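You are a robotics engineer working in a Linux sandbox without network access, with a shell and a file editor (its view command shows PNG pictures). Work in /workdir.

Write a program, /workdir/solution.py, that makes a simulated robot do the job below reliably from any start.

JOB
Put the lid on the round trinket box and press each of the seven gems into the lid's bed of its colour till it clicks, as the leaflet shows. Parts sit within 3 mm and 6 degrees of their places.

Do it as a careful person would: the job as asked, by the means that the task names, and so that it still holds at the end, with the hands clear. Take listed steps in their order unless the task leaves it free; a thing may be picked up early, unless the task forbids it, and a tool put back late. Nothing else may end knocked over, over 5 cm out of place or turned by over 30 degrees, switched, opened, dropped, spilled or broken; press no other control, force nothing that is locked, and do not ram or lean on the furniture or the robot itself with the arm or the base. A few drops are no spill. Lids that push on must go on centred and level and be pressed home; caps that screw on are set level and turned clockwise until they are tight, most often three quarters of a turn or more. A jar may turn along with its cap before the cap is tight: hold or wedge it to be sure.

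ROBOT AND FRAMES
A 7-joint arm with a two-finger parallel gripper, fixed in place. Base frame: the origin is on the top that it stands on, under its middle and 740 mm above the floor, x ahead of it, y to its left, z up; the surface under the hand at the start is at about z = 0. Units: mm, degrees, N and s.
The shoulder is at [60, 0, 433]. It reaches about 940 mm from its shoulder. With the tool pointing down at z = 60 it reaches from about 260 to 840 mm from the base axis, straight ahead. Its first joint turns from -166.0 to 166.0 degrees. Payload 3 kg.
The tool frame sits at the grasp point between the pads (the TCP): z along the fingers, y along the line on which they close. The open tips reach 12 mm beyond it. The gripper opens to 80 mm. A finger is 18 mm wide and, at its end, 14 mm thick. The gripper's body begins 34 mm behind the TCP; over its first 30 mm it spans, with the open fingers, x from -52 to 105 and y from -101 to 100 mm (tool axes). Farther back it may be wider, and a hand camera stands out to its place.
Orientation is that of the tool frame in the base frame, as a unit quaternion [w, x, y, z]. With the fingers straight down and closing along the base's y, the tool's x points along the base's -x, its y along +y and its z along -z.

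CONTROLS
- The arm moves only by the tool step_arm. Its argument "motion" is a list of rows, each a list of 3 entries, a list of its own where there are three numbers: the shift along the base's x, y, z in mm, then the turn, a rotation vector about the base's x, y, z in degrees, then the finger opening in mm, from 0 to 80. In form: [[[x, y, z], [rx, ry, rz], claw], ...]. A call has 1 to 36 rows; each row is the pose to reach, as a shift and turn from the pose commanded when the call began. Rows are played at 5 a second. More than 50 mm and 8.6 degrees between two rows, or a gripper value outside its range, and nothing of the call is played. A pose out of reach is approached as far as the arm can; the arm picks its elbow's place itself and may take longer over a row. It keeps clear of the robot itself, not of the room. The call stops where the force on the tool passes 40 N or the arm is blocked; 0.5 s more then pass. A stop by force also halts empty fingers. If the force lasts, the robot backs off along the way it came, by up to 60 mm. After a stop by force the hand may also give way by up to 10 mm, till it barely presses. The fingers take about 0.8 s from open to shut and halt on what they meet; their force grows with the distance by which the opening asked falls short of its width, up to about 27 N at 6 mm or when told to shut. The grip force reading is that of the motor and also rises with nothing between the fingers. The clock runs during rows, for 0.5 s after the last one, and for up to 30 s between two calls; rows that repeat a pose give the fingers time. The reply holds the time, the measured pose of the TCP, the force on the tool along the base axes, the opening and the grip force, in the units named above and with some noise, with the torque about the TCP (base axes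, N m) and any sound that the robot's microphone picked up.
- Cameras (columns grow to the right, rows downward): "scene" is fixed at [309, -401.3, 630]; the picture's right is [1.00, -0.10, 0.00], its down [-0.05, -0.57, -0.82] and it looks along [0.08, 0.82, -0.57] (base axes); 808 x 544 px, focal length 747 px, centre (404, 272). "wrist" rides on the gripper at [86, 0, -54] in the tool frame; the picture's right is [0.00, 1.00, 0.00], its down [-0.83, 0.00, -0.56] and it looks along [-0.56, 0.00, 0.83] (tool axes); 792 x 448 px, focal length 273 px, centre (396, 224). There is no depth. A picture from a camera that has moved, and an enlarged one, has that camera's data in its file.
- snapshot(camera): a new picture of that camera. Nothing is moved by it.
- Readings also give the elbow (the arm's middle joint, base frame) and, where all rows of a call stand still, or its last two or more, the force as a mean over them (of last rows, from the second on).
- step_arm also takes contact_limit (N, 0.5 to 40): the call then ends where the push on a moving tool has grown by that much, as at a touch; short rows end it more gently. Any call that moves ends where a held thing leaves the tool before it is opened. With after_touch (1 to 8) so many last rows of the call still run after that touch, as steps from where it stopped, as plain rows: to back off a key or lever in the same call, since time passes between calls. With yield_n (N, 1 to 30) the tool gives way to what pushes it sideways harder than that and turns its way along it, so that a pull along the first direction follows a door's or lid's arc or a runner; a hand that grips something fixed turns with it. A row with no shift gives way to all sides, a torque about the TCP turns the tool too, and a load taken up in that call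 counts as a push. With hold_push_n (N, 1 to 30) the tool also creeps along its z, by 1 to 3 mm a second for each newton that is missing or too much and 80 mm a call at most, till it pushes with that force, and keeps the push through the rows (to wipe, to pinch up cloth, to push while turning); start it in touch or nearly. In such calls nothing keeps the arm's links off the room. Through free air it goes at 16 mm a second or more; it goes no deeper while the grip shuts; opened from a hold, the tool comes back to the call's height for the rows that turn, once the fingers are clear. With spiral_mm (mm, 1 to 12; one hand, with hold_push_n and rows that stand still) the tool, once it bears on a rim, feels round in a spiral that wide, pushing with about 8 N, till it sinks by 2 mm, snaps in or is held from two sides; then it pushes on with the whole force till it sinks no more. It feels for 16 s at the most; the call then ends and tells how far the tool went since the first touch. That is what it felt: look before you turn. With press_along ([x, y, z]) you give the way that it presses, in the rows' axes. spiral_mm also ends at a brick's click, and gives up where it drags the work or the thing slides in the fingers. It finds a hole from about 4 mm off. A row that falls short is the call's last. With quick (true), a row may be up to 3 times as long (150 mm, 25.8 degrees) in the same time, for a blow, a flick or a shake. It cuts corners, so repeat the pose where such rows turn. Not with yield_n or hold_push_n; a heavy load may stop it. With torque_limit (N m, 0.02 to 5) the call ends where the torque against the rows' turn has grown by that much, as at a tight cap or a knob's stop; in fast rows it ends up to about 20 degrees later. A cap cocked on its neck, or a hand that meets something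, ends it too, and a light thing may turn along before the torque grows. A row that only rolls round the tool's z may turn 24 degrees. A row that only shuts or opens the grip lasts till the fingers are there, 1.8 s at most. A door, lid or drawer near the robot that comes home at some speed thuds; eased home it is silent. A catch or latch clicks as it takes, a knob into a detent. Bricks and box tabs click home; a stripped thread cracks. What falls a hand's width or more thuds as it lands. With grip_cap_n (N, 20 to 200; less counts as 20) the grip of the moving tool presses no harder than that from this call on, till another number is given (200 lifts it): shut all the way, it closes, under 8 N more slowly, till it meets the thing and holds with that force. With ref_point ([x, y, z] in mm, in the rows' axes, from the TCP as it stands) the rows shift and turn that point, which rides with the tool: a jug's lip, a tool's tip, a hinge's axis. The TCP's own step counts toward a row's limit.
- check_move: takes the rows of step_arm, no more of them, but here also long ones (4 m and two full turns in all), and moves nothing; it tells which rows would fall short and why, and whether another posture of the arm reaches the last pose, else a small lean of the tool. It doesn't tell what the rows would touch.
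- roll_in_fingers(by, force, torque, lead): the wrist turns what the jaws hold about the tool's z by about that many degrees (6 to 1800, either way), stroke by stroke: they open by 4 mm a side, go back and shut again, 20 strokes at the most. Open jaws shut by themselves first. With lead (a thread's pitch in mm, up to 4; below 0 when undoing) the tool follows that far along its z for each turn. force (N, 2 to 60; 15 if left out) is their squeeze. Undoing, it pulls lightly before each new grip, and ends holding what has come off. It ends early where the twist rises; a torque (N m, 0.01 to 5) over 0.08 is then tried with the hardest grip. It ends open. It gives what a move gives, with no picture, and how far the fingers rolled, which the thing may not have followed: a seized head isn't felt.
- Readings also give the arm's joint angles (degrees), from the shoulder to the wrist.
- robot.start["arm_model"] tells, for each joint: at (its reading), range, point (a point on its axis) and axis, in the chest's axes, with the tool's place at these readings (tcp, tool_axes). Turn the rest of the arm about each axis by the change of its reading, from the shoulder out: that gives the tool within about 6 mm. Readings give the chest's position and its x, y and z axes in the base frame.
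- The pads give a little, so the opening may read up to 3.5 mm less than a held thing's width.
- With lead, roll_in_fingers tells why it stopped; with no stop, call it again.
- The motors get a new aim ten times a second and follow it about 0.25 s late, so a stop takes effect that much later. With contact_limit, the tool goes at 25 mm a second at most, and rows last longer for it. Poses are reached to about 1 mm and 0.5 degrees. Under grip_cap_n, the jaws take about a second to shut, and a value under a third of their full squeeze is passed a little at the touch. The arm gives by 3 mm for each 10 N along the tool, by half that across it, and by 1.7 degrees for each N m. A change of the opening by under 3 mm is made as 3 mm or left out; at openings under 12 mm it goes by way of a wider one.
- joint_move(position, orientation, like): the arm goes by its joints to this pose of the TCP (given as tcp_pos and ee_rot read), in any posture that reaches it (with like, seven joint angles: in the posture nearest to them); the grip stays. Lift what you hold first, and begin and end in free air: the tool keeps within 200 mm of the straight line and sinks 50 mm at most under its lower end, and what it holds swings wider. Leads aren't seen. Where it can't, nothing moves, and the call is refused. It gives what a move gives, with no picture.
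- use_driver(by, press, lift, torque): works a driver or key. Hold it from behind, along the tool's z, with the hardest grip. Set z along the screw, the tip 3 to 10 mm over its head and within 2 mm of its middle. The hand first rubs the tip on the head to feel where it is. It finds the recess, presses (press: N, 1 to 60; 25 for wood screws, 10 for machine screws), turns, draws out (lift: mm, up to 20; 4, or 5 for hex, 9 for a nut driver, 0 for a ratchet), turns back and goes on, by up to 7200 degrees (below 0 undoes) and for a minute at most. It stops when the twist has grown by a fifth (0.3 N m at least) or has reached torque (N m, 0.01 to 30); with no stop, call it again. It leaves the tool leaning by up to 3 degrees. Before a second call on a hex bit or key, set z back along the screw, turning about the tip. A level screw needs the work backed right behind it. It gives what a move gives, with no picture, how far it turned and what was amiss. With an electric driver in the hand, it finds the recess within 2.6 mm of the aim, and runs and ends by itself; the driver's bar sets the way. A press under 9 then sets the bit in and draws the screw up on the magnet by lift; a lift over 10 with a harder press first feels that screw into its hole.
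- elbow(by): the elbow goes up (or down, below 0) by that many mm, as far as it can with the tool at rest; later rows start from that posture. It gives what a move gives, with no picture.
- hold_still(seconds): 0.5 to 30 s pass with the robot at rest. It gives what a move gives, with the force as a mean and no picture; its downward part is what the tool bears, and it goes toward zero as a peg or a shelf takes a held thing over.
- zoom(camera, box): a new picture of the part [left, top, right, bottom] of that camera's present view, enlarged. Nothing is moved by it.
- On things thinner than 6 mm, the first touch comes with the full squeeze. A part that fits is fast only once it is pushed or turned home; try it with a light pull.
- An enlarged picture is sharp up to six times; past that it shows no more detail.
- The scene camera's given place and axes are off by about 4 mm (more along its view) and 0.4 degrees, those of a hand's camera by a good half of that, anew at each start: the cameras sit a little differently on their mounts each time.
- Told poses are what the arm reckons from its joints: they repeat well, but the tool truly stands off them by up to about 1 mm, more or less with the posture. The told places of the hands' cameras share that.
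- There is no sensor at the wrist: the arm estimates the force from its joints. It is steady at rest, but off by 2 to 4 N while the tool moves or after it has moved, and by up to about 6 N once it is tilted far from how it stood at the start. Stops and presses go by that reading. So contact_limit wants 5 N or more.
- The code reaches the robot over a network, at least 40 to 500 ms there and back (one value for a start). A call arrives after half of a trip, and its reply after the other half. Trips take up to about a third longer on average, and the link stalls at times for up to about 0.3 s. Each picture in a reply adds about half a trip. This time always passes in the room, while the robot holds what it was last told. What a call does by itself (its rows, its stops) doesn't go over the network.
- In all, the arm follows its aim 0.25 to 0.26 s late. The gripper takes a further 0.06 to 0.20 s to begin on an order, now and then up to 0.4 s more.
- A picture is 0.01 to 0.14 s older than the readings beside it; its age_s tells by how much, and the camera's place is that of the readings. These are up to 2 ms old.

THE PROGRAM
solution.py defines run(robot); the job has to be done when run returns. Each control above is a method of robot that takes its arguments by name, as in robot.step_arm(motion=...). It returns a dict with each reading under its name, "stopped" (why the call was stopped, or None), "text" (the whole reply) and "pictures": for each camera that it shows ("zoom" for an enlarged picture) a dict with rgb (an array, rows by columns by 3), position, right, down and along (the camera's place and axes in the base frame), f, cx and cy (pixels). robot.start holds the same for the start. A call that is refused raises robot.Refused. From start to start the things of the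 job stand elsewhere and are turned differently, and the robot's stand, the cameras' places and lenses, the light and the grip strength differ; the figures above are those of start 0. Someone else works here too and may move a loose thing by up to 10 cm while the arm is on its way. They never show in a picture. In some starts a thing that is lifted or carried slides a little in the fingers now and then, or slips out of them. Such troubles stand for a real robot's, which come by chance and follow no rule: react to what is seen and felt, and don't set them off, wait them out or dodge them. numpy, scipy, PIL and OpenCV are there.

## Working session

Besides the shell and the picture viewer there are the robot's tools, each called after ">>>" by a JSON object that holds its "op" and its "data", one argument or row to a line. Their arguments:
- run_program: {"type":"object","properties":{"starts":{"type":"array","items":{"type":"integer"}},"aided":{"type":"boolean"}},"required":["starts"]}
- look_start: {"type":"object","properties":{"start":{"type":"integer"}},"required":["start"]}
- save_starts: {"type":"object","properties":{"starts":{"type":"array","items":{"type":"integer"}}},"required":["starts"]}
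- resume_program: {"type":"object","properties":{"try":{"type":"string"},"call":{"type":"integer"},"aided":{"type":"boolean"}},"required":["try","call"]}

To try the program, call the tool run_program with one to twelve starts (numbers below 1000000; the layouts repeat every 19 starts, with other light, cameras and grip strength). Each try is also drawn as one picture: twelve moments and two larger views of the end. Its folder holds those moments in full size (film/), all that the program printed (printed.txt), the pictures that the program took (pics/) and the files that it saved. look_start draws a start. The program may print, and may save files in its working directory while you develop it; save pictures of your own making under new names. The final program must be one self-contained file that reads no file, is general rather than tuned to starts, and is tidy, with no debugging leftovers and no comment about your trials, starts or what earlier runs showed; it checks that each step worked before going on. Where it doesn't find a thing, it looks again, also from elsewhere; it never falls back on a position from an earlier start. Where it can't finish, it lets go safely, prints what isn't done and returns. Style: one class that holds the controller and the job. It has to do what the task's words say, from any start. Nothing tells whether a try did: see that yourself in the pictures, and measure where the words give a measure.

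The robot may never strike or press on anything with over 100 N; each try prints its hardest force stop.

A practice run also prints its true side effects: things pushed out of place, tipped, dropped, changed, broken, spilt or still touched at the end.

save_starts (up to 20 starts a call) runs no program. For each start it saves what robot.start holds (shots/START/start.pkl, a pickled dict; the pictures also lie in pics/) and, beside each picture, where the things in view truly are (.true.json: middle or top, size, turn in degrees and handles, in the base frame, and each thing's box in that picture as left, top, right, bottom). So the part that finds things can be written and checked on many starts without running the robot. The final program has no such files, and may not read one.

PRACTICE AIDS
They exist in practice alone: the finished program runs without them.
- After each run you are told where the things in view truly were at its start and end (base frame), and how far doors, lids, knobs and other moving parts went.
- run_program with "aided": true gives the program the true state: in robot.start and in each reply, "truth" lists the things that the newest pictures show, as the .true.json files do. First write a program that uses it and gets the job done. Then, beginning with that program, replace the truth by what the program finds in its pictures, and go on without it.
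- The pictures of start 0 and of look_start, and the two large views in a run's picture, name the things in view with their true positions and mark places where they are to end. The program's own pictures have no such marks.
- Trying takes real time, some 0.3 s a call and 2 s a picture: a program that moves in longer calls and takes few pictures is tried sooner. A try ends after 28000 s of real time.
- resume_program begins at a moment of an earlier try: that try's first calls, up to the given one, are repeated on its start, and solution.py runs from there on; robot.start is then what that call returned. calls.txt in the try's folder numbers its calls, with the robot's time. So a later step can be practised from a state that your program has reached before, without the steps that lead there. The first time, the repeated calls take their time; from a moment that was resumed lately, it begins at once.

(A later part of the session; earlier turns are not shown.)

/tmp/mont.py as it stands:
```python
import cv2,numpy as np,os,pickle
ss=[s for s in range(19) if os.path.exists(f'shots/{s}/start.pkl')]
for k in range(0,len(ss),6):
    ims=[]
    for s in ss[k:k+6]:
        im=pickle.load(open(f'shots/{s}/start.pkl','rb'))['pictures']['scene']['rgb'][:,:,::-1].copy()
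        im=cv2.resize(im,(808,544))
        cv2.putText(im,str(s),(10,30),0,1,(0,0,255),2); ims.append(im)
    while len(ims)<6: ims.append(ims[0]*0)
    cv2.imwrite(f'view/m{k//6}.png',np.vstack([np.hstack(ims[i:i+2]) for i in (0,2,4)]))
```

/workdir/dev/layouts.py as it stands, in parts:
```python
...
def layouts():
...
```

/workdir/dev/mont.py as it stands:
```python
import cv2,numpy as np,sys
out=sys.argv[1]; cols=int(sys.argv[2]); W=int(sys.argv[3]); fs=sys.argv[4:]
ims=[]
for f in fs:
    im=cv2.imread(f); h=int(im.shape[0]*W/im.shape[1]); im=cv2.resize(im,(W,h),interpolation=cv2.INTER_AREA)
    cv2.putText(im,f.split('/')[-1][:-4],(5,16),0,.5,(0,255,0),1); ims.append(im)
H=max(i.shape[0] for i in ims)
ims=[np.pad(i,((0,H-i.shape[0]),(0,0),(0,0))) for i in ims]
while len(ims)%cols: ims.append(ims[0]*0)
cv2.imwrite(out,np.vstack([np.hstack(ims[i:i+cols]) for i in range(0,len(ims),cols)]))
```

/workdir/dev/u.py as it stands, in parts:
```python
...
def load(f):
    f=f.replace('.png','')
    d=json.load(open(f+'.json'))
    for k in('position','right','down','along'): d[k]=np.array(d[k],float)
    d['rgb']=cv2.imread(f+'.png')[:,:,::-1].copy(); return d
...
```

```bash
cd /workdir; cat dev/p2_vision.py dev/p3_find.py
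```

```text
    # ---------------------------------------------------------------- reading pictures

    @staticmethod
    def pixels(view, points):
        local = (points - view["camera"][:3, 3]) @ view["camera"][:3, :3]
        return local[..., :2] / np.maximum(local[..., 2:], 1.0) * view["f"] + view["centre"]

    @staticmethod
    def rays(view, pixels):
        local = np.c_[(pixels - view["centre"]) / view["f"], np.ones(len(pixels))]
        return unit(local @ view["camera"][:3, :3].T)

    def sample(self, view, image, points):
        """The image's values at rows of points; NaN outside it."""
        return cv2.remap(image, self.pixels(view, points).astype(np.float32), None, cv2.INTER_LINEAR, borderValue=[np.nan] * 4)

    def covered(self, view, bodies):
        """The pixels that convex bodies, each given by its corners, take up."""
        mask = np.zeros(view["rgb"].shape[:2], np.uint8)
        for corners in bodies:
            outline = np.clip(np.round(self.pixels(view, corners)), -20000, 20000).astype(np.int32)
            cv2.fillConvexPoly(mask, cv2.convexHull(outline), 1)
        return mask > 0

    def tones(self, view):
        """Log brightness and the two colour ratios of each pixel; NaN where the view is blocked."""
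        if "tones" not in view:
            logs = np.log(cv2.GaussianBlur(view["rgb"].astype(np.float32), (0, 0), 1.0) + 4)
            tones = np.dstack([logs[..., 1] - np.median(logs[..., 1]), -np.diff(logs, axis=2) - self.cast])
            tones[self.covered(view, view["blockers"])] = np.nan
            view["tones"] = tones.astype(np.float32)
        return view["tones"]

    def balance_white(self, views):
        """Find the camera's colour cast from the two commonest colours, wood and grey."""
        self.cast = np.zeros(2)
        colours = np.vstack([self.tones(dict(view))[::2, ::2, 1:].reshape(-1, 2) for view in views])
        counts = np.histogram2d(*colours[np.isfinite(colours[:, 0])].T, 120, [[-0.405, 0.795]] * 2)[0]
        counts = cv2.GaussianBlur(counts, (0, 0), 1.5)
        casts = grid(*[np.arange(-25, 26)] * 2).astype(int)
        grey, wood = (counts[tuple((casts + 40 + np.round(100 * colour).astype(int)).T)] for colour in (0 * WOOD, WOOD))
        self.cast = casts[np.argmax(wood * np.sqrt(grey))] / 100

    def likeness(self, view, kind):
        """How well each pixel suits a kind of surface, from 0 to 1."""
        if kind not in view:
            tones = self.tones(view)
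            light, colour = tones[..., 0], tones[..., 1:]
            strength = np.linalg.norm(colour, axis=2)
            warmth = colour @ WOOD / (WOOD @ WOOD)
            off = np.linalg.norm(colour - np.clip(warmth, 0, 1.55)[..., None] * WOOD, axis=2)
            if kind == "vivid":
                marks = [(off - 0.08) / 0.14]
            elif kind == "wood":
                marks = [(warmth - 0.5) / 0.25, (0.2 - off) / 0.1]
            elif kind == "grey":
                marks = [(0.22 - strength) / 0.12, (0.45 - light) / 0.25]
            elif kind == "white":
                marks = [(0.3 - strength) / 0.12, (light + 0.1) / 0.3]
            elif kind == "paper":
                marks = [(0.3 - strength) / 0.12, (light + 0.9) / 0.4, (warmth - 0.05) / 0.1]
            else:
                marks = [(off - 0.08) / 0.14, (22 - np.abs(wrap(bearing(colour) - HUES[kind]))) / 10]
            view[kind] = np.clip(np.min(marks, 0), 0, 1).astype(np.float32)
        return view[kind]

    def resemblance(self, name, frames, views):
        """How much the views look like the thing at each of the poses, from 0 to 1."""
        score = np.zeros(len(frames))
        for (kind, points, weight), first in itertools.product(LOOKS[name], range(0, len(frames), 30000)):
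            spots = apply(frames[first:first + 30000], points)
            marks = np.array([self.sample(view, self.likeness(view, kind), spots) for view in views])
            score[first:first + 30000] += weight * (np.nansum(marks, (0, 2)) + 0.1) / (np.isfinite(marks).sum((0, 2)) + 0.5)
        return score

    def search(self, name, views, middle, radius, step, yaws, avoid=()):
        """The level pose near the middle at which a thing shows best, and how well it shows."""
        places = grid(*[np.arange(-radius, radius + 1, step)] * 2, [0])
        places = middle + places[np.linalg.norm(places, axis=1) <= radius]
        for spot in avoid:
            places = places[np.linalg.norm((places - spot)[:, :2], axis=1) > 150]
        frames = pose(places[:, None], turn(np.outer(yaws, UP))).reshape(-1, 4, 4)
        best = frames[self.resemblance(name, frames, views).argmax()]
        nudges = grid(*[np.linspace(-1, 1, 9)] * 3) * [step, step, np.ptp(yaws[:2])]
        for size in (2.0, 1.3, 1.3, 0.6, 0.4):
            score = self.resemblance(name, best @ pose(nudges * [size, size, 0], turn(nudges * UP * size)), views)
            weight = np.exp((score - score.max()) / 0.015)
            x, y, yaw = weight @ nudges / weight.sum() * size
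            best = best @ level_pose(x, y, 0, yaw)
        return best, score.max()

    def find_edges(self, view, points, across, span, brightness):
        """How far across each model edge the picture's edge lies, and how clear it is."""
        offsets = np.linspace(-span, span, 29)
        pixel = np.linalg.norm(points - view["camera"][:3, 3], axis=1)[:, None] / view["f"]
        before, after = (self.sample(view, view["tones"], points[:, None] + (offsets + side * pixel)[..., None] * across[:, None])
                         for side in (-1.5, 1.5))
        contrast = np.linalg.norm((after - before) * [brightness, 1, 1], axis=2)
        seen = np.isfinite(contrast).all(1)
        contrast = np.nan_to_num(contrast)
        best = np.argmax(contrast * (1 - 0.5 * (offsets / span) ** 2), 1)
        near = (np.abs(np.arange(29) - best[:, None]) <= 2) * contrast ** 4 + 1e-12
        clearness = np.clip((contrast[np.arange(len(best)), best] - 0.03) / 0.07, 0, 1)
        return np.where(seen, near @ offsets / near.sum(1), np.nan), clearness

    def fit(self, edges, start, views, reach, freedom, axes=None, brightness=0.35, calibrate=False):
        """Pull a model's edges onto those in the views; gives its pose and the share that match.

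        freedom tells how far the pose may be off, along and about the axes (by default the model's).
        Each camera may be off a little, too. With calibrate, the camera's mount is corrected.
        """
        axes, frame = start if axes is None else axes, start
        slack = np.r_[freedom[:3], np.radians(freedom[3:]), np.repeat([2.5, 0.005] if calibrate else [1e-4, 1e-6], 3),
                      np.full(3 * len(views), 0.4 if len(views) > 1 else 1e-4)]
        state = np.zeros(len(slack))
        for span in np.r_[reach, np.geomspace(reach, 0.7, 6), 0.7]:
            mount = pose(state[6:9], turn(np.degrees(state[9:12])))
            table = []
            for i, view in enumerate(views):
                camera = shifted(view["camera"] @ mount, state[12 + 3 * i:15 + 3 * i])
                points, tangents = edges(apply(inverse(frame), camera[:3, 3]))
                points = apply(frame, points)
                across = unit(np.cross(points - camera[:3, 3], tangents @ frame[:3, :3].T))
                rows = np.zeros((len(points), len(state)))
                for column, sign, owner in ((0, 1, axes), (6, -1, camera), (9 + 3 * i + 3, -1, np.eye(4))):
                    rows[:, column:column + 3] = sign * across @ owner[:3, :3]
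                    if column < 12:
                        rows[:, column + 3:column + 6] = sign * np.cross(points - owner[:3, 3], across) @ owner[:3, :3]
                found = self.find_edges(dict(view, tones=self.tones(view), camera=camera), points, across, span, brightness)
                table.append(np.c_[rows, found[0], found[1]][np.isfinite(found[0])])
            rows, gaps, clearness = (lambda t: (t[:, :-2], t[:, -2], t[:, -1]))(np.vstack(table))
            if len(gaps) < 20:
                return start, 0.0
            step = np.zeros(len(state))
            for scale in span * np.array([1, 0.5, 0.25, 0.25]):
                trust = 4.0 * clearness / (1 + ((gaps - rows @ step) / scale) ** 2) ** 2
                step = np.linalg.solve(rows.T @ (rows * trust[:, None]) + np.diag(slack ** -2.0),
                                       rows.T @ (gaps * trust) - state / slack ** 2)
            state += step
            frame = axes @ pose(state[:3], turn(np.degrees(state[3:6]))) @ inverse(axes) @ start
        share = np.mean(clearness * (np.abs(gaps - rows @ step) < 0.3))
        if calibrate and share > 0.8:
            self.mount_error = self.mount_error @ pose(state[6:9], turn(np.degrees(state[9:12])))
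        return frame, share

    # ---------------------------------------------------------------- gems in pictures

    def gem_pixels(self, view):
        """Vivid pixels, less those of the lid's beds and of the gems that sit in them."""
        beds = [] if self.lid is None else [
            apply(self.lid @ bed, np.vstack([at_height(shape_of(colour)["outline"](1.5), z)
                                             for z in (0, GEM_HEIGHT if colour in self.seated else BED_DEPTH)]))
            for colour, bed in BEDS.items()]
        return ((self.likeness(view, "vivid") > 0.5) & ~self.covered(view, beds)).astype(np.uint8)

    def gem_spots(self, views, middle, radius):
        """Places near the middle at which two views show something small and vivid."""
        count = int(radius) + 1
        cells = (middle * [1, 1, 0] + grid(*[np.linspace(-radius, radius, count)] * 2, [0])).reshape(count, count, 3)
        cells[..., 2] = self.ground(cells) + 9
        cells[np.linalg.norm((cells - self.lid[:3, 3])[..., :2], axis=2) < LID_RADIUS, 2] = self.lid[2, 3] + 9
        maps = []
        for view in views:
            patches = (self.sample(view, self.gem_pixels(view).astype(np.float32), cells) > 0.5).astype(np.uint8)
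            _, labels, stats, _ = cv2.connectedComponentsWithStats(patches)
            maps.append(cv2.GaussianBlur((patches * (stats[labels, cv2.CC_STAT_AREA] < 600)).astype(np.float32), (0, 0), 2.5))
        maps = np.sort(maps, axis=0)
        score = np.where(maps[-2] > 0.25, maps.mean(0), 0)
        sheet = apply(inverse(self.leaflet), cells)
        score[(np.abs(sheet[..., 0]) < 215) & (sheet[..., 1] > 0)] = 0
        spots = []
        while score.max() > 0 and len(spots) < 14:
            spots.append(cells[np.unravel_index(score.argmax(), score.shape)])
            score[np.linalg.norm((cells - spots[-1])[..., :2], axis=2) < 19] = 0
        return spots

    def tangent_planes(self, views, place):
        """Planes through each camera that touch the vivid patch at the place: normals and offsets."""
        normals, offsets = [], []
        for view in views:
            scale = view["f"] / np.linalg.norm(place - view["camera"][:3, 3])
            brush = cv2.getStructuringElement(cv2.MORPH_ELLIPSE, (int(0.5 * scale) * 2 + 1,) * 2)
            mask = cv2.morphologyEx(self.gem_pixels(view), cv2.MORPH_CLOSE, brush)
            labels = cv2.connectedComponents(cv2.morphologyEx(mask, cv2.MORPH_OPEN, brush))[1]
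            rows, columns = np.nonzero(labels)
            apart = np.linalg.norm(np.c_[columns, rows] - self.pixels(view, place), axis=1) / scale
            votes = np.bincount(labels[rows, columns], apart < 10, minlength=1)
            if votes.max() < 25 * scale ** 2:
                continue
            patch = np.c_[columns, rows][(labels[rows, columns] == votes.argmax()) & (apart < 24)]
            rays = self.rays(view, cv2.convexHull(patch.astype(np.float32))[:, 0])
            middle = unit(rays.mean(0))
            sides = ring(1, 0, 24) @ turn(swing(UP, middle)).T
            planes = unit(sides - middle * (sides @ rays.T / (rays @ middle)).max(1, keepdims=True))
            normals.append(planes), offsets.append(planes @ view["camera"][:3, 3])
        return (np.vstack(normals), np.concatenate(offsets)) if len(normals) > 1 else None

    @staticmethod
    def fill_planes(shape, rotations, normals, offsets):
        """The places at which a gem, turned each way, best touches the planes, and its misfit there."""
        ways = (normals @ rotations).astype(np.float32).reshape(-1, 3)
        extent = np.full(len(ways), -np.inf, np.float32)
        for corner in np.vstack([shape["setting"], shape["stone"]]).astype(np.float32):
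            np.maximum(extent, ways @ corner, out=extent)
        room = offsets - extent.reshape(len(rotations), -1)
        trust = np.ones_like(room)
        for _ in range(4):
            normal = (trust @ (normals[:, :, None] * normals[:, None]).reshape(-1, 9)).reshape(-1, 3, 3)
            places = np.linalg.solve(normal + 1e-9 * np.eye(3), ((trust * room) @ normals)[..., None])[..., 0]
            misfit = 1 + ((room - places @ normals.T) / 0.8) ** 2
            trust = 1 / misfit
        return places, np.log(misfit).mean(1)

    def stone_colour(self, shape, frame, views):
        """The colour that the stone of a gem shows, and the share of it that does so."""
        hull = ConvexHull(shape["stone"])
        corners = shape["stone"][hull.simplices]
        spots = (np.array([[2, 1, 1], [1, 2, 1], [1, 1, 2]]) / 4) @ corners
        areas = np.linalg.norm(np.cross(corners[:, 1] - corners[:, 0], corners[:, 2] - corners[:, 0]), axis=1)
        votes, total = np.zeros(len(HUES)), 1e-6
        for view in views:
            eye = apply(inverse(frame), view["camera"][:3, 3])
            facing = np.maximum((unit(eye - spots[:, 0]) * hull.equations[:, :3]).sum(1), 0) * areas
            facing[hull.equations[:, 2] < -0.9] = 0
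            if eye[2] < GIRDLE:
                facing[flat_hull(shape["setting"], eye)[1](corners.mean(1))] = 0
            colour = self.sample(view, self.tones(view), apply(frame, spots))[..., 1:]
            weight = facing[:, None] * (np.linalg.norm(colour, axis=2) > 0.35)
            nearest = np.abs(wrap(np.nan_to_num(bearing(colour))[..., None] - list(HUES.values()))).argmin(2)
            votes += np.bincount(nearest.ravel(), weight.ravel(), len(HUES))
            total += weight.sum()
        return list(HUES)[votes.argmax()], votes.max() / total

    def recognise_gem(self, views, place):
        """The colour and pose of the gem near the place, however it lies; or None."""
        planes = self.tangent_planes(views, place)
        if planes is None:
            return None
        found = []
        for shape in (DROP, ROUND):
            rotations = ATTITUDES[::36] if shape is ROUND else ATTITUDES
            places, misfit = self.fill_planes(shape, rotations, *planes)
            limit = misfit.min() + 0.2
            for _ in range(4):
                best = misfit.argmin()
                if misfit[best] > limit:
                    break
                frame, share = self.fit(partial(gem_edges, shape), pose(places[best], rotations[best]), views,
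                                        1.8, [3, 3, 3, 15, 15, 15])
                colour, purity = self.stone_colour(shape, frame, views)
                if shape is ROUND and colour == "red":
                    colour = "pink"
                loose = self.fill_planes(shape, frame[None, :3, :3], *planes)[1][0]
                afloat = np.abs(apply(frame, shape["skin"])[:, 2].min() - 0.6 - np.array([0, BOARD[2], LID_SEATED])).min()
                score = share - 0.5 * loose + 0.2 * purity - 0.1 * np.clip(afloat - 1, 0, 3)
                found.append((score - 0.3 * (shape_of(colour) is not shape), colour, frame, share))
                misfit[(rotations * rotations[best]).sum((1, 2)) > 2.75] = np.inf
        _, colour, frame, share = max(found, key=lambda guess: guess[0])
        return (colour, frame) if share > 0.55 else None
```

```bash
cd /workdir; cat dev/p4_survey.py dev/x_common.py dev/x_lie.py dev/build.sh
```

```text
    # ---------------------------------------------------------------- finding the things

    def find_workplace(self):
        """Look down from high up and find the box, the leaflet and the boards."""
        scene = self.told_camera(self.robot.start["pictures"]["scene"])
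        middle = scene[:3, 3] - scene[:3, 2] * scene[2, 3] / scene[2, 2]
        azimuth, radius = bearing(middle - SHOULDER), np.clip(np.linalg.norm((middle - SHOULDER)[:2]), 400, 600)
        self.move(shifted(self.tool, UP * max(0, 400 - self.tool[2, 3])), 40)
        for swing_by, further in ((0, 0), (0, -60), (25, 0), (-25, 0), (55, 0), (-55, 0)):
            middle = SHOULDER * [1, 1, 0] + heading(azimuth + swing_by) * (radius + further)
            self.overviews = []
            for side in (270, 100):
                self.travel(pose(middle + UP * 420, tool_axes(azimuth + swing_by + side, 15)))
                self.overviews.append(self.view_of(self.robot.snapshot(camera="wrist")["pictures"]["wrist"]))
            self.balance_white(self.overviews)
            box, box_score = self.search("box", self.overviews, middle, 330, 5, [0])
            leaflet, leaflet_score = self.search("leaflet", self.overviews, box[:3, 3], 300, 12, np.arange(0, 360, 4))
            lid, lid_score = self.search("lid", self.overviews, box[:3, 3] + UP * (BOARD[2] + LID_HEIGHT), 350, 7,
                                         np.arange(0, 360, 12))
            boards = []
            for _ in range(2):
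                boards.append(self.search("board", self.overviews, box[:3, 3], 330, 7, np.arange(0, 180, 5),
                                          [board[:3, 3] for board, _ in boards]))
            boards.sort(key=lambda found: -np.linalg.norm((found[0] - lid)[:2, 3]))
            if min(box_score, leaflet_score, lid_score, boards[0][1]) > 0.65:
                self.box, self.leaflet, self.lid = box, leaflet, lid
                self.boards = [board for board, score in boards if score > 0.6]
                return True
        return False

    def locate_box(self):
        """Measure the open box from all round, which also tells how the camera sits on the hand."""
        for attempt in range(4):
            if attempt:
                views = self.looks(self.box[:3, 3] + UP * BOX_HEIGHT, 170, 370, [(110, 70), (270, 70)])
                self.box = self.search("box", views, self.box[:3, 3], 160, 4, [0])[0] if views else self.box
            views = self.looks(self.box[:3, 3] + UP * BOX_HEIGHT, 72, 230, [(110, 62), (190, 62), (270, 62), (340, 62)])
            if len(views) > 2:
                box, _ = self.search("box", views, self.box[:3, 3], 12, 2, [0])
                box, share = self.fit(box_edges, box, views, 3.0, [10, 10, 0.3, 0.1, 0.1, 0.1], calibrate=True)
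                if share > 0.8:
                    self.box = box
                    return True
        return False

    def lid_edges(self, eye):
        return lid_edges(eye, [colour for colour in BEDS if colour not in self.seated])

    def locate_lid(self):
        """Measure the lid from two sides; look for it from higher up if it has moved."""
        for attempt in range(4):
            if attempt:
                views = self.looks(self.lid[:3, 3], 170, 370, [(110, 70), (270, 70)])
                found = [self.search("lid", views, self.lid[:3, 3] * [1, 1, 0] + UP * z, 160, 6, np.arange(0, 360, 10))
                         for z in (LID_HEIGHT + 3, 42, LID_SEATED + 3) if views]
                self.lid = max(found, key=lambda f: f[1])[0] if found else self.lid
            views = self.looks(self.lid[:3, 3], 72, 230, [(110, 62), (290, 62)])
            if views:
                fits = [self.fit(self.lid_edges, shifted(self.lid, UP * z), views, reach, [10, 10, 10, 6, 6, 10], brightness=0.1)
                        for z, reach in ((0, 2.5), (0, 5), (4, 4), (-4, 4))]
                lid, share = max(fits, key=lambda f: f[1])
                if share > 0.6:
                    self.lid = lid
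                    return True
        return False

    def middle_of(self, colour):
        return apply(self.gems[colour], shape_of(colour)["middle"])

    def examine(self, place):
        """Look closely at the gem at the place and note its pose; gives its colour, or None."""
        views = self.looks(place, 25, 160, [(115, 56), (225, 40), (335, 56)])
        found = self.recognise_gem(views, place)
        if found is None or found[0] in self.seated:
            return None
        self.gems[found[0]] = found[1]
        return found[0]

    def survey(self, middle, radius):
        """Bring the list of loose gems up to date for the part of the table round the middle."""
        views = self.looks(middle, radius, 2.2 * radius, [(110, 68), (190, 72), (280, 68)])
        if len(views) < 2:
            return
        for i, board in enumerate(self.boards):
            if np.linalg.norm((board[:3, 3] - middle)[:2]) < radius - 100:
                better, score = self.search("board", views, board[:3, 3], 8, 2, bearing(board[:3, 0]) + np.arange(-3, 4))
                self.boards[i] = better if score > 0.7 else board
        spots = self.gem_spots(views, middle, radius + 30)
        for colour in list(self.gems):
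            place = self.middle_of(colour)
            rest = [spot for spot in spots if np.linalg.norm((spot - place)[:2]) > 11]
            if len(rest) == len(spots) and np.linalg.norm((place - middle)[:2]) < radius:
                del self.gems[colour]
            spots = rest
        self.unknown = spots
        while self.unknown and len(self.gems) + len(self.seated) < len(ORDER):
            self.examine(self.unknown[0])
            self.unknown = self.unknown[1:]
        self.unknown = []

import pickle, time
def say(j,tag):
    r=j.reading
    print(tag,np.round(r['tcp_pos'],1),'F',np.round(r.get('mean force',r['force']),1),'w',r['grip_width'],'q3',r['joint angles'][2],(r['stopped'] or '')[:60],r.get('heard',''))
def desc(c,G):
    return f"{c} {apply(G,shape_of(c)['middle']).round(1)} tilt {angle_between(G[:3,2],UP):.0f} low {apply(G,shape_of(c)['skin'])[:,2].min():.1f}"
def run(robot):
    j=JewelBox(robot); t0=time.time()
    print(j.find_workplace(),j.locate_box(),j.box[:3,3].round(1),j.mount_error[:3,3].round(1),j.reading['time_s'])
    print(j.locate_lid(),j.lid[:3,3].round(1),bearing(j.lid[:3,0]).round(1),j.reading['time_s'],j.reading['joint angles'])
    j.survey(j.boards[0][:3,3],160)
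    for c,G in j.gems.items(): print(desc(c,G))
    print(j.reading['time_s'],time.time()-t0)
    pickle.dump({k:v for k,v in j.__dict__.items() if k not in('robot','overviews')},open('state.pkl','wb'))
cd /workdir; cat dev/p0_head.py dev/p0b_models.py dev/p[1-9]_*.py "$@" > solution.py; python -m py_compile solution.py; rm -rf __pycache__
```

```bash
cd /workdir; ls runs/011_start37 runs/011_start37/pics | head -40; tail -5 runs/011_start37/calls.txt; cat runs/011_start37/printed.txt; cat dev/x_phys.py; cat dev/off.py; cat dev/layouts.py; ls shots shots/0 shots/0/pics
```

```text
runs/011_start37:
calls.txt
film
film.png
pics
printed.txt
solution.py
state.pkl

runs/011_start37/pics:
000_scene.json
000_scene.png
000_wrist.json
000_wrist.png
005_wrist.json
005_wrist.png
009_wrist.json
009_wrist.png
012_zoom.json
012_zoom.png
014_zoom.json
014_zoom.png
017_zoom.json
017_zoom.png
019_zoom.json
019_zoom.png
023_zoom.json
023_zoom.png
027_zoom.json
027_zoom.png
030_zoom.json
030_zoom.png
032_zoom.json
032_zoom.png
035_zoom.json
035_zoom.png
039_zoom.json
039_zoom.png
042_zoom.json
042_zoom.png
66 148.4 s zoom
67 152.9 s step_arm
68 153.3 s zoom
69 157.9 s step_arm
70 158.2 s zoom
True True [ 2.230e+02  4.918e+02 -1.000e-01] [-0.2  1.  -3.8] 35.0
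True [ 46.6 336.2  24. ] 47.2 47.5 [78.4, 6.2, 17.7, 162.0, -10.5, 12.3, 59.4]
purple [277.  715.6   6.5] tilt 90 low -0.1
green [422.2 600.9  13.8] tilt 0 low 6.3
yellow [420.8 659.3  14.2] tilt 1 low 6.6
pink [383.4 679.2  13.9] tilt 1 low 6.3
orange [334.  583.5  13.9] tilt 0 low 6.3
red [234.9 611.9   6.4] tilt 89 low -0.2
blue [290.3 610.1  13.6] tilt 1 low 5.9
157.9 75.56585335731506

import pickle, time
def set_truth(j, truth):
    T={t['name']:t for t in truth}
    for n,t in T.items():
        c=np.array(t['centre']); F=level_pose(c[0],c[1],0,t.get('yaw',0))
        if 'leaflet' in n:
            u=grid(np.linspace(0,1,29),np.linspace(0,1,22))
            j.obstacles['leaflet']=(apply(F,LEAFLET[0]+u[:,:1]*(LEAFLET[1]-LEAFLET[0])+u[:,1:]*(LEAFLET[3]-LEAFLET[0])),12.)
        elif n=='gem board': j.board=F
        elif n=='round trinket box': j.obstacles['box']=(apply(F,np.vstack([ring(66,z,48) for z in(15,30,50)]+[ring(r,50,24) for r in (20,40)])),3.)
        elif n=='trinket box lid': j.obstacles['lid']=(apply(level_pose(*c,0),np.vstack([ring(66,-2,48),ring(40,-2,24),ring(13,19,12)])),3.)
        elif n.endswith('gem'): j.obstacles[n]=(c[None],15.)
    return T
def say(j,tag):
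    r=j.reading
    print(tag,np.round(r['tcp_pos'],1),'F',np.round(r.get('mean force',r['force']),1),'w',r['grip_width'],'g',r['grasp_force'],'q3',r['joint angles'][2],r['stopped'],{k:v for k,v in r.items() if 'sound' in k or 'hear' in k})
def grip(j,w,n=4,**o):
    j.opening=float(w); j.play([j.tool]*n,0,**o)
def run(robot):
    j=JewelBox(robot)
    b=[t for t in robot.start['truth'] if t['name']=='round trinket box'][0]['centre']; y=[t for t in robot.start['truth'] if t['name'].startswith('yellow')][0]['centre']
    lay=min(LAYOUTS.values(),key=lambda l:sum(np.linalg.norm(np.array(t['centre'])-q) for t in l for n,q in(('round trinket box',b),('yellow teardrop gem',y)) if t['name']==n))
    T=set_truth(j,lay+robot.start['truth'])
    lid=np.array(T['trinket box lid']['centre']); box=np.array(T['round trinket box']['centre'])
    dy=wrap(T['gem board']['yaw']-T['trinket box lid']['yaw'])
    j.opening=50.
    yaws=np.arange(0,360,10.)
    G=pose([lid[0],lid[1],39],tool_axes(yaws)); P=pose([box[0],box[1],75],tool_axes(yaws+dy))
    c=np.minimum(j.clearance(G,50,ignore=['lid']),j.clearance(P,50,ignore=['lid','box']))
    c[~(j.reachable(G)&j.reachable(P))]=-99
    k=np.argmax(np.minimum(c,15)-np.abs(j.polar(G)[:,3])*.02); G=G[k];P=P[k]; print(yaws[k],c[k],dy)
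    print(j.travel(shifted(G,UP*70))); say(j,'above')
    j.take_reading(robot.elbow(by=200)); say(j,'elbow'); print(j.reading['text'])
    j.move(G,12,2); say(j,'down')
    grip(j,0,6); say(j,'grip')
    j.move(shifted(G,UP*75),15,2); say(j,'up')
    robot.snapshot(camera='wrist')
    j.play(j.arc(j.tool,shifted(P,UP*40),20),2); say(j,'over box')
    j.take_reading(robot.elbow(by=200)); say(j,'elbow')
    j.move(shifted(P,UP*14),10,3); say(j,'near')
    robot.snapshot(camera='wrist')
    j.move(shifted(P,-UP*8),1.5,1,contact_limit=8); say(j,'touch'); print(j.reading['text'])
    j.play([j.tool]*8,0,hold_push_n=25); say(j,'push'); print(j.reading['text'])
    r=robot.snapshot(camera='wrist'); print([t for t in r['truth'] if 'box' in t['name'] and 'leaf' not in t['name']])
    grip(j,50); j.move(shifted(j.tool,UP*60),20)
    r=robot.snapshot(camera='wrist'); L=[t for t in r['truth'] if t['name']=='trinket box lid'][0]; print(L)
    set_truth(j,[L])
    top=L['foot_top_z'][1]-21
    for n,bedaz,tipaz in (('green teardrop gem',270,90),('red teardrop gem',90,270),('yellow teardrop gem',330,150)):
        t=T[n]
        if t['tilt']: continue
        g=np.array(t['centre']); 
        if n.startswith('yellow'): continue
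        tip=t['yaw']+tipaz; rc=g-heading(tip)*4.75; base=t['foot_top_z'][0]
        bed=np.array(L['centre'])+heading(L['yaw']+bedaz)*49; btip=L['yaw']+tipaz
        offs=np.array([15,-15,165,195.])
        G=pose([rc[0],rc[1],base+5+12],tool_axes(tip+offs)); P=pose([bed[0],bed[1],top+5+12],tool_axes(btip+offs))
        c=np.minimum(j.clearance(G,30,ignore=[n]),j.clearance(P,22,ignore=['lid','box',n])+3); c[~(j.reachable(G)&j.reachable(P))]=-99
        k=np.argmax(c); G=G[k];P=P[k]; print(n,offs[k],c)
        j.opening=32.
        j.travel(shifted(G,UP*45)); j.move(G,10,2); say(j,'at gem')
        grip(j,0,6); say(j,'grip'); del j.obstacles[n]
        j.move(shifted(G,UP*40),10,1)
        robot.zoom(camera='wrist',box=[297,240,495,352])
        j.travel(shifted(P,UP*30),load=np.array([[-20,-10,0],[20,10,18.]])); 
        j.move(shifted(P,UP*3),8,3); say(j,'near')
        robot.zoom(camera='wrist',box=[297,240,495,352])
        j.move(shifted(P,-UP*9),1,1,contact_limit=8); say(j,'touch'); print(j.reading['text'])
        robot.zoom(camera='wrist',box=[297,240,495,352])
        j.play([j.tool]*8,0,hold_push_n=20,spiral_mm=4); say(j,'spiral'); print(j.reading['text'])
        robot.zoom(camera='wrist',box=[297,240,495,352])
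        grip(j,24); j.move(shifted(j.tool,UP*40),10)
        r=robot.snapshot(camera='wrist'); print([t for t in r['truth'] if t['name'] in(n,'trinket box lid','round trinket box')])
    j.look(np.array(L['centre']),70,bearing(box-SHOULDER)+200,55,220)
import sys; sys.path.insert(0,'/workdir/dev')
import u, numpy as np, cv2, time, pickle
D='/workdir/dev/'
import os
exec(''.join(open(D+f).read() for f in ('p0_head.py','p0b_models.py','p1_motion.py','p2_vision.py','p3_find.py') if os.path.exists(D+f)))
np.set_printoptions(precision=2,suppress=True,linewidth=200)
RUNS=['007_start21','007_start23']+['008_start%d'%s for s in (20,24,25,27,28,30,31,34,36,37)]
def setup(r,cast=True):
    d=u.log(r); j=JewelBox.__new__(JewelBox); j.cast=np.zeros(2); j.mount_error=np.eye(4); j.obstacles={}; j.board=None
    for v in d['views']: v['opening']=80.
    T=d['truth']; V=d['views']
    if cast:
        b=T['gem board']; F=level_pose(*b['centre'][:2],6,b['yaw'])
        v=dict(V[0]); j.cast=np.nanmedian(j.sample(v,j.tones(v),apply(F,grid(np.linspace(-70,70,15),np.linspace(-80,80,15),[0]))[None])[0],0)[1:]
    return j,V,T
def tag(V,t): return [v for v in V if v['tag']==t]
def draw(j,v,edges,F,col=(0,255,255),im=None):
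    im=v['rgb'].copy() if im is None else im
    P,_=edges(apply(inverse(F),v['camera'][:3,3]))
    for p in j.pixels(v,apply(F,P)): cv2.circle(im,tuple(np.round(p*16).astype(int)),16,col,-1,cv2.LINE_AA,4)
    return im
def calib(j,V,T):
    b=T['round trinket box']; B=level_pose(*b['centre'][:2],0,0)
    F,q=j.fit(box_edges,B,tag(V,'box'),3.5,[10,10,.3,.1,.1,.1],calibrate=True)
    s=j.last[0]; M=pose(s[6:9],turn(np.degrees(s[9:12]))); j.mount_error=M
    for v in V:
        if v['tool'] is not None: v['camera']=v['told']@M
    return F,q,s
TIP=dict(red=270,orange=210,yellow=150,green=90,blue=30,purple=330,pink=90)
def colour_of(n): return 'pink' if 'pink' in n else n.split()[0]
def true_gem(n,t):
    c=colour_of(n); F=level_pose(*t['centre'][:2],t['foot_top_z'][0],t['yaw']+TIP[c]-90)
    return F@pose([0,0 if c=='pink' else -4.75,0])
import json,glob,os,pickle
def layouts():
    L={}
    for f in glob.glob('/workdir/shots/*/pics/*.true.json'):
        s=int(f.split('/')[3])%19
        for t in json.load(open(f))['things']:
            t.pop('box',None); L.setdefault(s,{})[t['name']]=t
    gb={2:(200,-595,-90),3:(200,-645,-90),5:(250,-595,-90),7:(100,-695,-90),8:(491,-421,-45),12:(645,150,0),18:(350,633,45)}
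    lf={3:(459,-418,-91),5:(507,-415,-92),12:(450,407,-4),13:(466,-384,-97),18:(61,714,38),7:(350,-500,-90),16:(450,-400,-90)}
    for s,(x,y,a) in gb.items(): L[s].setdefault('gem board',dict(name='gem board',centre=[x,y,3],yaw=a))
    for s,(x,y,a) in lf.items(): L[s].setdefault('jewelled box leaflet',dict(name='jewelled box leaflet',centre=[x,y,133],yaw=a))
    return L
if __name__=='__main__':
    L=layouts(); print('LAYOUTS=',repr({k:[{a:t[a] for a in('name','centre','yaw','tilt') if a in t} for t in v.values() if 'yaw' in t] for k,v in L.items()}))
shots:
0
1
10
11
12
13
14
15
16
17
18
19
2
20
27
3
4
46
5
6
7
9

shots/0:
pics
start.pkl

shots/0/pics:
000_scene.json
000_scene.png
000_scene.true.json
000_wrist.json
000_wrist.png
000_wrist.true.json
```

View /workdir/start0/pics/000_scene.png

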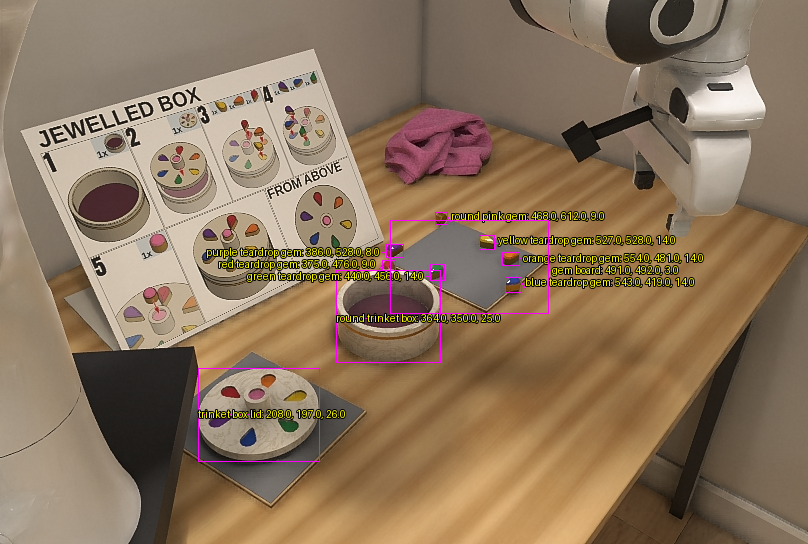

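```bash
cd /workdir; cat > /tmp/l.py <<'E'
import sys; sys.path.insert(0,'dev')
from layouts import layouts
import numpy as np
L=layouts()
for s in sorted(L):
    T=L[s]
    def f(n):
        t=T.get(n); return None if t is None else (np.round(t['centre'][:2]).astype(int).tolist(),round(t.get('yaw',0)))
    print(s,'box',f('round trinket box'),'lid',f('trinket box lid'),'board',f('gem board'))
    print('    ',[(n.split()[0] if 'pink' not in n else 'pink',np.round(t['centre']).astype(int).tolist(),t.get('tilt'),int(np.hypot(*t['centre'][:2]))) for n,t in T.items() if n.endswith('gem') and (t.get('tilt') or t['centre'][2]<12 or np.hypot(*t['centre'][:2])>740)], len([n for n in T if n.endswith('gem')]))
E
python /tmp/l.py; python -c "
import json;print(json.dumps(json.load(open('/workdir/shots/0/pics/000_scene.true.json')))[:2500])"
```

```text
0 box ([364, 350], 45) lid ([208, 197], 50) board ([491, 492], 45)
     [('red', [375, 476, 9], 19, 605), ('yellow', [527, 528, 14], 0, 745), ('purple', [386, 528, 8], 0, 654), ('pink', [468, 612, 9], 90, 770)] 7
1 box ([190, -455], -90) lid ([208, -245], -72) board ([200, -645], -90)
     [('blue', [310, -589, 8], 90, 665), ('pink', [255, -741, 9], 90, 783)] 7
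2 box ([190, -405], -90) lid ([192, -208], -96) board ([200, -595], -90)
     [('blue', [284, -508, 11], 44, 581)] 7
3 box ([190, -455], -90) lid ([194, -230], -96) board ([200, -645], -90)
     [] 7
4 box ([178, -487], -96) lid ([144, -290], -77) board ([150, -695], -90)
     [('red', [248, -632, 8], 0, 678), ('orange', [99, -782, 11], 23, 788), ('blue', [165, -760, 14], 0, 777), ('purple', [148, -601, 8], 90, 618)] 7
5 box ([240, -405], -90) lid ([250, -151], -101) board ([250, -595], -90)
     [('yellow', [244, -685, 9], 46, 727)] 7
6 box ([505, 90], 0) lid ([303, 105], -9) board ([695, 100], 0)
     [('red', [741, 9, 14], 0, 741), ('yellow', [767, 96, 14], 0, 772), ('green', [656, 196, 12], 23, 684), ('blue', [760, 143, 14], 0, 773), ('purple', [753, 211, 6], 90, 782), ('pink', [606, 166, 10], 29, 628)] 7
7 box ([90, -505], -90) lid ([87, -295], -93) board ([100, -695], -90)
     [('red', [196, -683, 12], 24, 710), ('yellow', [112, -774, 14], 0, 782), ('purple', [185, -765, 14], 0, 787), ('pink', [1, -744, 8], 0, 744)] 7
8 box ([360, -263], -43) lid ([202, -133], -49) board ([491, -421], -45)
     [('green', [607, -396, 11], 35, 724)] 7
9 box ([90, -405], -90) lid ([97, -215], -92) board ([100, -595], -90)
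     [('red', [-1, -600, 11], 17, 600), ('blue', [3, -563, 11], 23, 563), ('purple', [23, -699, 6], 90, 699)] 7
10 box ([219, -381], -92) lid ([208, -200], -89) board ([200, -595], -90)
     [('orange', [91, -625, 9], 127, 631), ('pink', [101, -554, 10], 27, 563)] 7
11 box ([293, 421], 45) lid ([142, 284], 34) board ([421, 562], 45)
     [('red', [482, 623, 12], 23, 787), ('orange', [413, 695, 8], 0, 808), ('blue', [291, 568, 8], 0, 638), ('purple', [545, 539, 8], 90, 766)] 7
12 box ([448, 182], 3) lid ([223, 141], 18) board ([645, 150], 0)
     [('blue', [622, 51, 8], 0, 624), ('pink', [733, 110, 11], 32, 741)] 7
13 box ([190, -355], -90) lid ([205, -156], -96) board ([200, -545], -90)
     [('orange', [96, -506, 8], 90, 515), ('green', [143, -635, 11], 19, 650)] 7
14 box ([130, -442], -79) lid ([102, -235], -103) board ([100, -645], -90)
     [('blue', [168, -556, 11], 23, 580), ('purple', [190, -723, 14], 0, 747)] 7
15 box ([90, -505], -90) lid ([103, -285], -109) board ([100, -695], -90)
     [('orange', [57, -743, 14], 0, 745), ('green', [197, -673, 12], 22, 701), ('blue', [187, -781, 11], 36, 803), ('purple', [186, -730, 14], 0, 753)] 7
16 box ([190, -405], -90) lid ([200, -174], -101) board ([200, -595], -90)
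     [('red', [63, -686, 8], 0, 688), ('green', [296, -542, 12], 26, 617), ('pink', [299, -610, 10], 26, 679)] 7
17 box ([126, -437], -80) lid ([106, -226], -80) board ([100, -645], -90)
     [('red', [3, -623, 8], 0, 623), ('orange', [205, -575, 8], 90, 610)] 7
18 box ([223, 491], 45) lid ([46, 336], 47) board ([350, 633], 45)
     [('red', [234, 611, 7], 90, 654), ('yellow', [419, 660, 14], 0, 781), ('purple', [277, 716, 8], 90, 767), ('pink', [383, 679, 14], 0, 779)] 7
{"time_s": 0.0, "things": [{"name": "round trinket box", "centre": [364.0, 350.0, 25.0], "size": [132.0, 132.0, 50.0], "yaw": 45.0, "tilt": 0, "foot_top_z": [0.0, 50.0], "box": [336, 270, 440, 362]}, {"name": "trinket box lid", "centre": [208.0, 197.0, 26.0], "size": [132.0, 130.0, 39.0], "yaw": 50.0, "tilt": 0, "foot_top_z": [6.0, 45.0], "box": [198, 368, 319, 461]}, {"name": "red teardrop gem", "centre": [375.0, 476.0, 9.0], "size": [17.0, 27.0, 16.0], "yaw": 2.0, "tilt": 19, "foot_top_z": [-2.0, 21.0], "box": [382, 260, 395, 270]}, {"name": "orange teardrop gem", "centre": [554.0, 481.0, 14.0], "size": [24.0, 18.0, 16.0], "yaw": 164.0, "tilt": 0, "foot_top_z": [6.0, 22.0], "box": [502, 252, 519, 265]}, {"name": "yellow teardrop gem", "centre": [527.0, 528.0, 14.0], "size": [24.0, 18.0, 16.0], "yaw": 165.0, "tilt": 0, "foot_top_z": [6.0, 22.0], "box": [479, 235, 494, 249]}, {"name": "green teardrop gem", "centre": [440.0, 456.0, 14.0], "size": [17.0, 27.0, 16.0], "yaw": 138.0, "tilt": 0, "foot_top_z": [6.0, 22.0], "box": [430, 264, 444, 280]}, {"name": "blue teardrop gem", "centre": [543.0, 419.0, 14.0], "size": [24.0, 18.0, 16.0], "yaw": -180.0, "tilt": 0, "foot_top_z": [6.0, 22.0], "box": [505, 277, 521, 292]}, {"name": "purple teardrop gem", "centre": [386.0, 528.0, 8.0], "size": [24.0, 18.0, 16.0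], "yaw": 45.0, "tilt": 0, "foot_top_z": [0.0, 16.0], "box": [386, 244, 403, 257]}, {"name": "round pink gem", "centre": [468.0, 612.0, 9.0], "size": [17.0, 17.0, 16.0], "yaw": 42.0, "tilt": 90, "foot_top_z": [-3.0, 21.0], "box": [435, 212, 447, 224]}, {"name": "gem board", "centre": [491.0, 492.0, 3.0], "size": [160.0, 180.0, 6.0], "yaw": 45.0, "tilt": 0, "foot_top_z": [0.0, 6.0], "box": [390, 220, 548, 313]}]}
```

```bash
cd /workdir; python dev/mont.py view/m.png 3 600 runs/011_start37/pics/0{30,32,35,39,42}_zoom.png $(ls runs/011_start37/pics/*zoom.png | tail -4); cat runs/009_start20/printed.txt | head -90
```

```text
170.0 26.999999999999993 -18.0
True
above [ 207.9 -244.6  109.2] F [-0.4 -2.6  1.8] w 50.2 g 0.0 q3 6.8 None {}
elbow [ 208.1 -244.7  109.3] F [-0.3 -2.6  1.7] w 50.2 g 0.0 q3 6.7 None {}
time_s: 3.2
tcp_pos: [208.1, -244.7, 109.3]
ee_rot: [0.001, 0.087, 0.996, 0.002]
force: [-0.3, -2.6, 1.7]
ft_torque: [0.25, -0.1, -0.07]
grip_width: 50.2
grasp_force: 0.0
joint angles: [-62.5, 18.0, 6.7, 170.7, 12.5, -8.6, -58.5]
elbow: [150.2, -151.2, 707.8]
out of reach, approached as far as the arm can: row 1
chest position: [0.1, 0.1, 433.0]
chest axes: [[1.0, 0.0, 0.0], [0.0, 1.0, 0.0], [0.0, 0.0, 1.0]]
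down [ 208.1 -245.1   38.3] F [ 0.4 -1.7  3. ] w 50.2 g 0.1 q3 5.8 None {}
grip [ 208.1 -245.1   38.4] F [-0.4 -1.9  4.6] w 27.4 g 29.4 q3 5.8 None {}
up [ 207.9 -244.4  114. ] F [-1.2 -1.  -3.4] w 27.4 g 28.8 q3 5.4 None {}
over box [ 189.7 -455.   115.3] F [ 0.9 -1.  -1. ] w 27.4 g 29.0 q3 -5.6 None {}
elbow [ 189.7 -455.1  115.4] F [ 0.6 -0.8 -1. ] w 27.4 g 29.4 q3 -5.6 None {}
near [ 190.3 -455.3   88.8] F [-0.1 -0.2 -1.3] w 27.4 g 29.1 q3 -4.1 None {}
touch [ 189.8 -455.4   75.5] F [-0.7 -1.5  0.7] w 27.4 g 28.7 q3 -3.4 stopped in row 13: the force on the tool changed by as much as was asked; the commanded pose now lies on the row's line, as far along as the tool got {}
time_s: 20.6
tcp_pos: [189.8, -455.4, 75.5]
ee_rot: [0.001, 0.239, 0.971, 0.001]
force: [-0.7, -1.5, 0.7]
ft_torque: [-0.07, -0.12, -0.24]
grip_width: 27.4
grasp_force: 28.7
joint angles: [-68.4, 34.1, -3.4, 136.9, 12.6, 9.2, -55.9]
elbow: [145.9, -230.0, 649.0]
joints allow a turn about the tool's z of: [210.0, -210.0]
chest position: [0.1, 0.1, 433.0]
chest axes: [[1.0, 0.0, 0.0], [0.0, 1.0, 0.0], [0.0, 0.0, 1.0]]
stopped in row 13: the force on the tool changed by as much as was asked; the commanded pose now lies on the row's line, as far along as the tool got
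push [ 189.9 -455.6   75.4] F [-2.   5.7 19.5] w 27.0 g 28.7 q3 -3.2 None {}
time_s: 22.9
tcp_pos: [189.9, -455.6, 75.4]
ee_rot: [0.002, 0.241, 0.97, 0.0]
force: [-2.1, 6.5, 21.8]
mean force: [-2.04, 5.71, 19.47]
ft_torque: [0.18, -0.06, -0.36]
grip_width: 27.0
grasp_force: 28.7
joint angles: [-68.6, 34.2, -3.2, 136.9, 12.7, 9.1, -55.9]
elbow: [145.1, -229.9, 648.0]
joints allow a turn about the tool's z of: [210.0, -210.0]
chest position: [0.1, 0.2, 433.0]
chest axes: [[1.0, 0.0, 0.0001], [0.0, 1.0, -0.0003], [-0.0001, 0.0003, 1.0]]
[{'name': 'round trinket box', 'centre': [190.0, -455.0, 25.0], 'size': [132.0, 132.0, 50.0], 'yaw': -90.0, 'tilt': 0, 'foot_top_z': [0.0, 50.0]}, {'name': 'trinket box lid', 'centre': [190.0, -456.0, 63.0], 'size': [132.0, 130.0, 39.0], 'yaw': -89.0, 'tilt': 0, 'foot_top_z': [43.0, 82.0]}]
{'name': 'trinket box lid', 'centre': [190.0, -456.0, 63.0], 'size': [132.0, 130.0, 39.0], 'yaw': -89.0, 'tilt': 0, 'foot_top_z': [43.0, 82.0]}
green teardrop gem 15.0 [  5. -99.   5.   5.]
at gem [ 196.3 -645.3   22.5] F [ 0.  -1.   1.6] w 31.9 g 0.1 q3 -20.0 None {}
grip [ 196.3 -645.3   22.5] F [-0.  -0.9  1.8] w 15.6 g 29.1 q3 -20.0 None {}
near [ 141.3 -456.8   80.8] F [-0.6 -1.3  3.6] w 15.6 g 28.7 q3 -24.2 None {}
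touch [ 141.4 -456.3   76.4] F [-0.8 -2.1  1.9] w 15.6 g 29.1 q3 -23.5 stopped in row 9: the force on the tool changed by as much as was asked; the commanded pose now lies on the row's line, as far along as the tool got {}
time_s: 45.9
tcp_pos: [141.4, -456.3, 76.4]
ee_rot: [0.0, 0.99, 0.139, -0.002]
force: [-0.8, -2.1, 1.9]
ft_torque: [0.26, -0.08, -0.16]
grip_width: 15.6
grasp_force: 29.1
joint angles: [-47.4, 37.9, -23.5, 134.5, 54.8, 17.2, 44.1]
elbow: [208.0, -209.0, 636.1]
joints allow a turn about the tool's z of: [80.0, -340.0]
chest position: [0.1, 0.1, 433.0]
chest axes: [[1.0, 0.0, 0.0], [0.0, 1.0, 0.0], [0.0, 0.0, 1.0]]
stopped in row 9: the force on the tool changed by as much as was asked; the commanded pose now lies on the row's line, as far along as the tool got
spiral [ 143.3 -456.9   72.8] F [-0.9 -0.7 11.5] w 15.6 g 29.1 q3 -22.6 stopped in row 8: it sank and bears again, or is held from two sides; the commanded pose is now the measured one {'heard': 'snap'}
time_s: 50.4
tcp_pos: [143.3, -456.9, 72.8]
ee_rot: [0.001, 0.99, 0.14, 0.001]
force: [-0.2, -1.9, 5.4]
mean force: [-0.89, -0.69, 11.49]
ft_torque: [0.41, 0.02, -0.07]
grip_width: 15.6
grasp_force: 29.1
joint angles: [-48.1, 38.3, -22.6, 134.0, 55.7, 16.9, 43.3]
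elbow: [206.9, -210.9, 633.8]
joints allow a turn about the tool's z of: [80.0, -340.0]
the tool went since the first touch: [2.0, -0.3, -3.5]
chest position: [0.1, 0.1, 433.0]
chest axes: [[1.0, 0.0, 0.0], [0.0, 1.0, 0.0], [0.0, 0.0, 1.0]]
heard: snap
stopped in row 8: it sank and bears again, or is held from two sides; the commanded pose is now the measured one
[{'name': 'round trinket box', 'centre': [190.0, -455.0, 25.0], 'size': [132.0, 132.0, 50.0], 'yaw': -90.0, 'tilt': 0, 'foot_top_z': [0.0, 50.0]}, {'name': 'trinket box lid', 'centre': [189.0, -455.0, 63.0], 'size': [132.0, 130.0, 39.0], 'yaw': -88.0, 'tilt': 0, 'foot_top_z': [43.0, 82.0]}, {'name': 'green teardrop gem', 'centre': [147.0, -457.0, 64.0], 'size': [17.0, 27.0, 16.0], 'yaw': -89.0, 'tilt': 0, 'foot_top_z': [57.0, 72.0]}]
red teardrop gem 15.0 [  5.   5. -99.   5.]
at gem [ 139.3 -717.5   22.7] F [-1.1 -1.2  3.5] w 31.5 g 0.0 q3 -2.8 None {}
```

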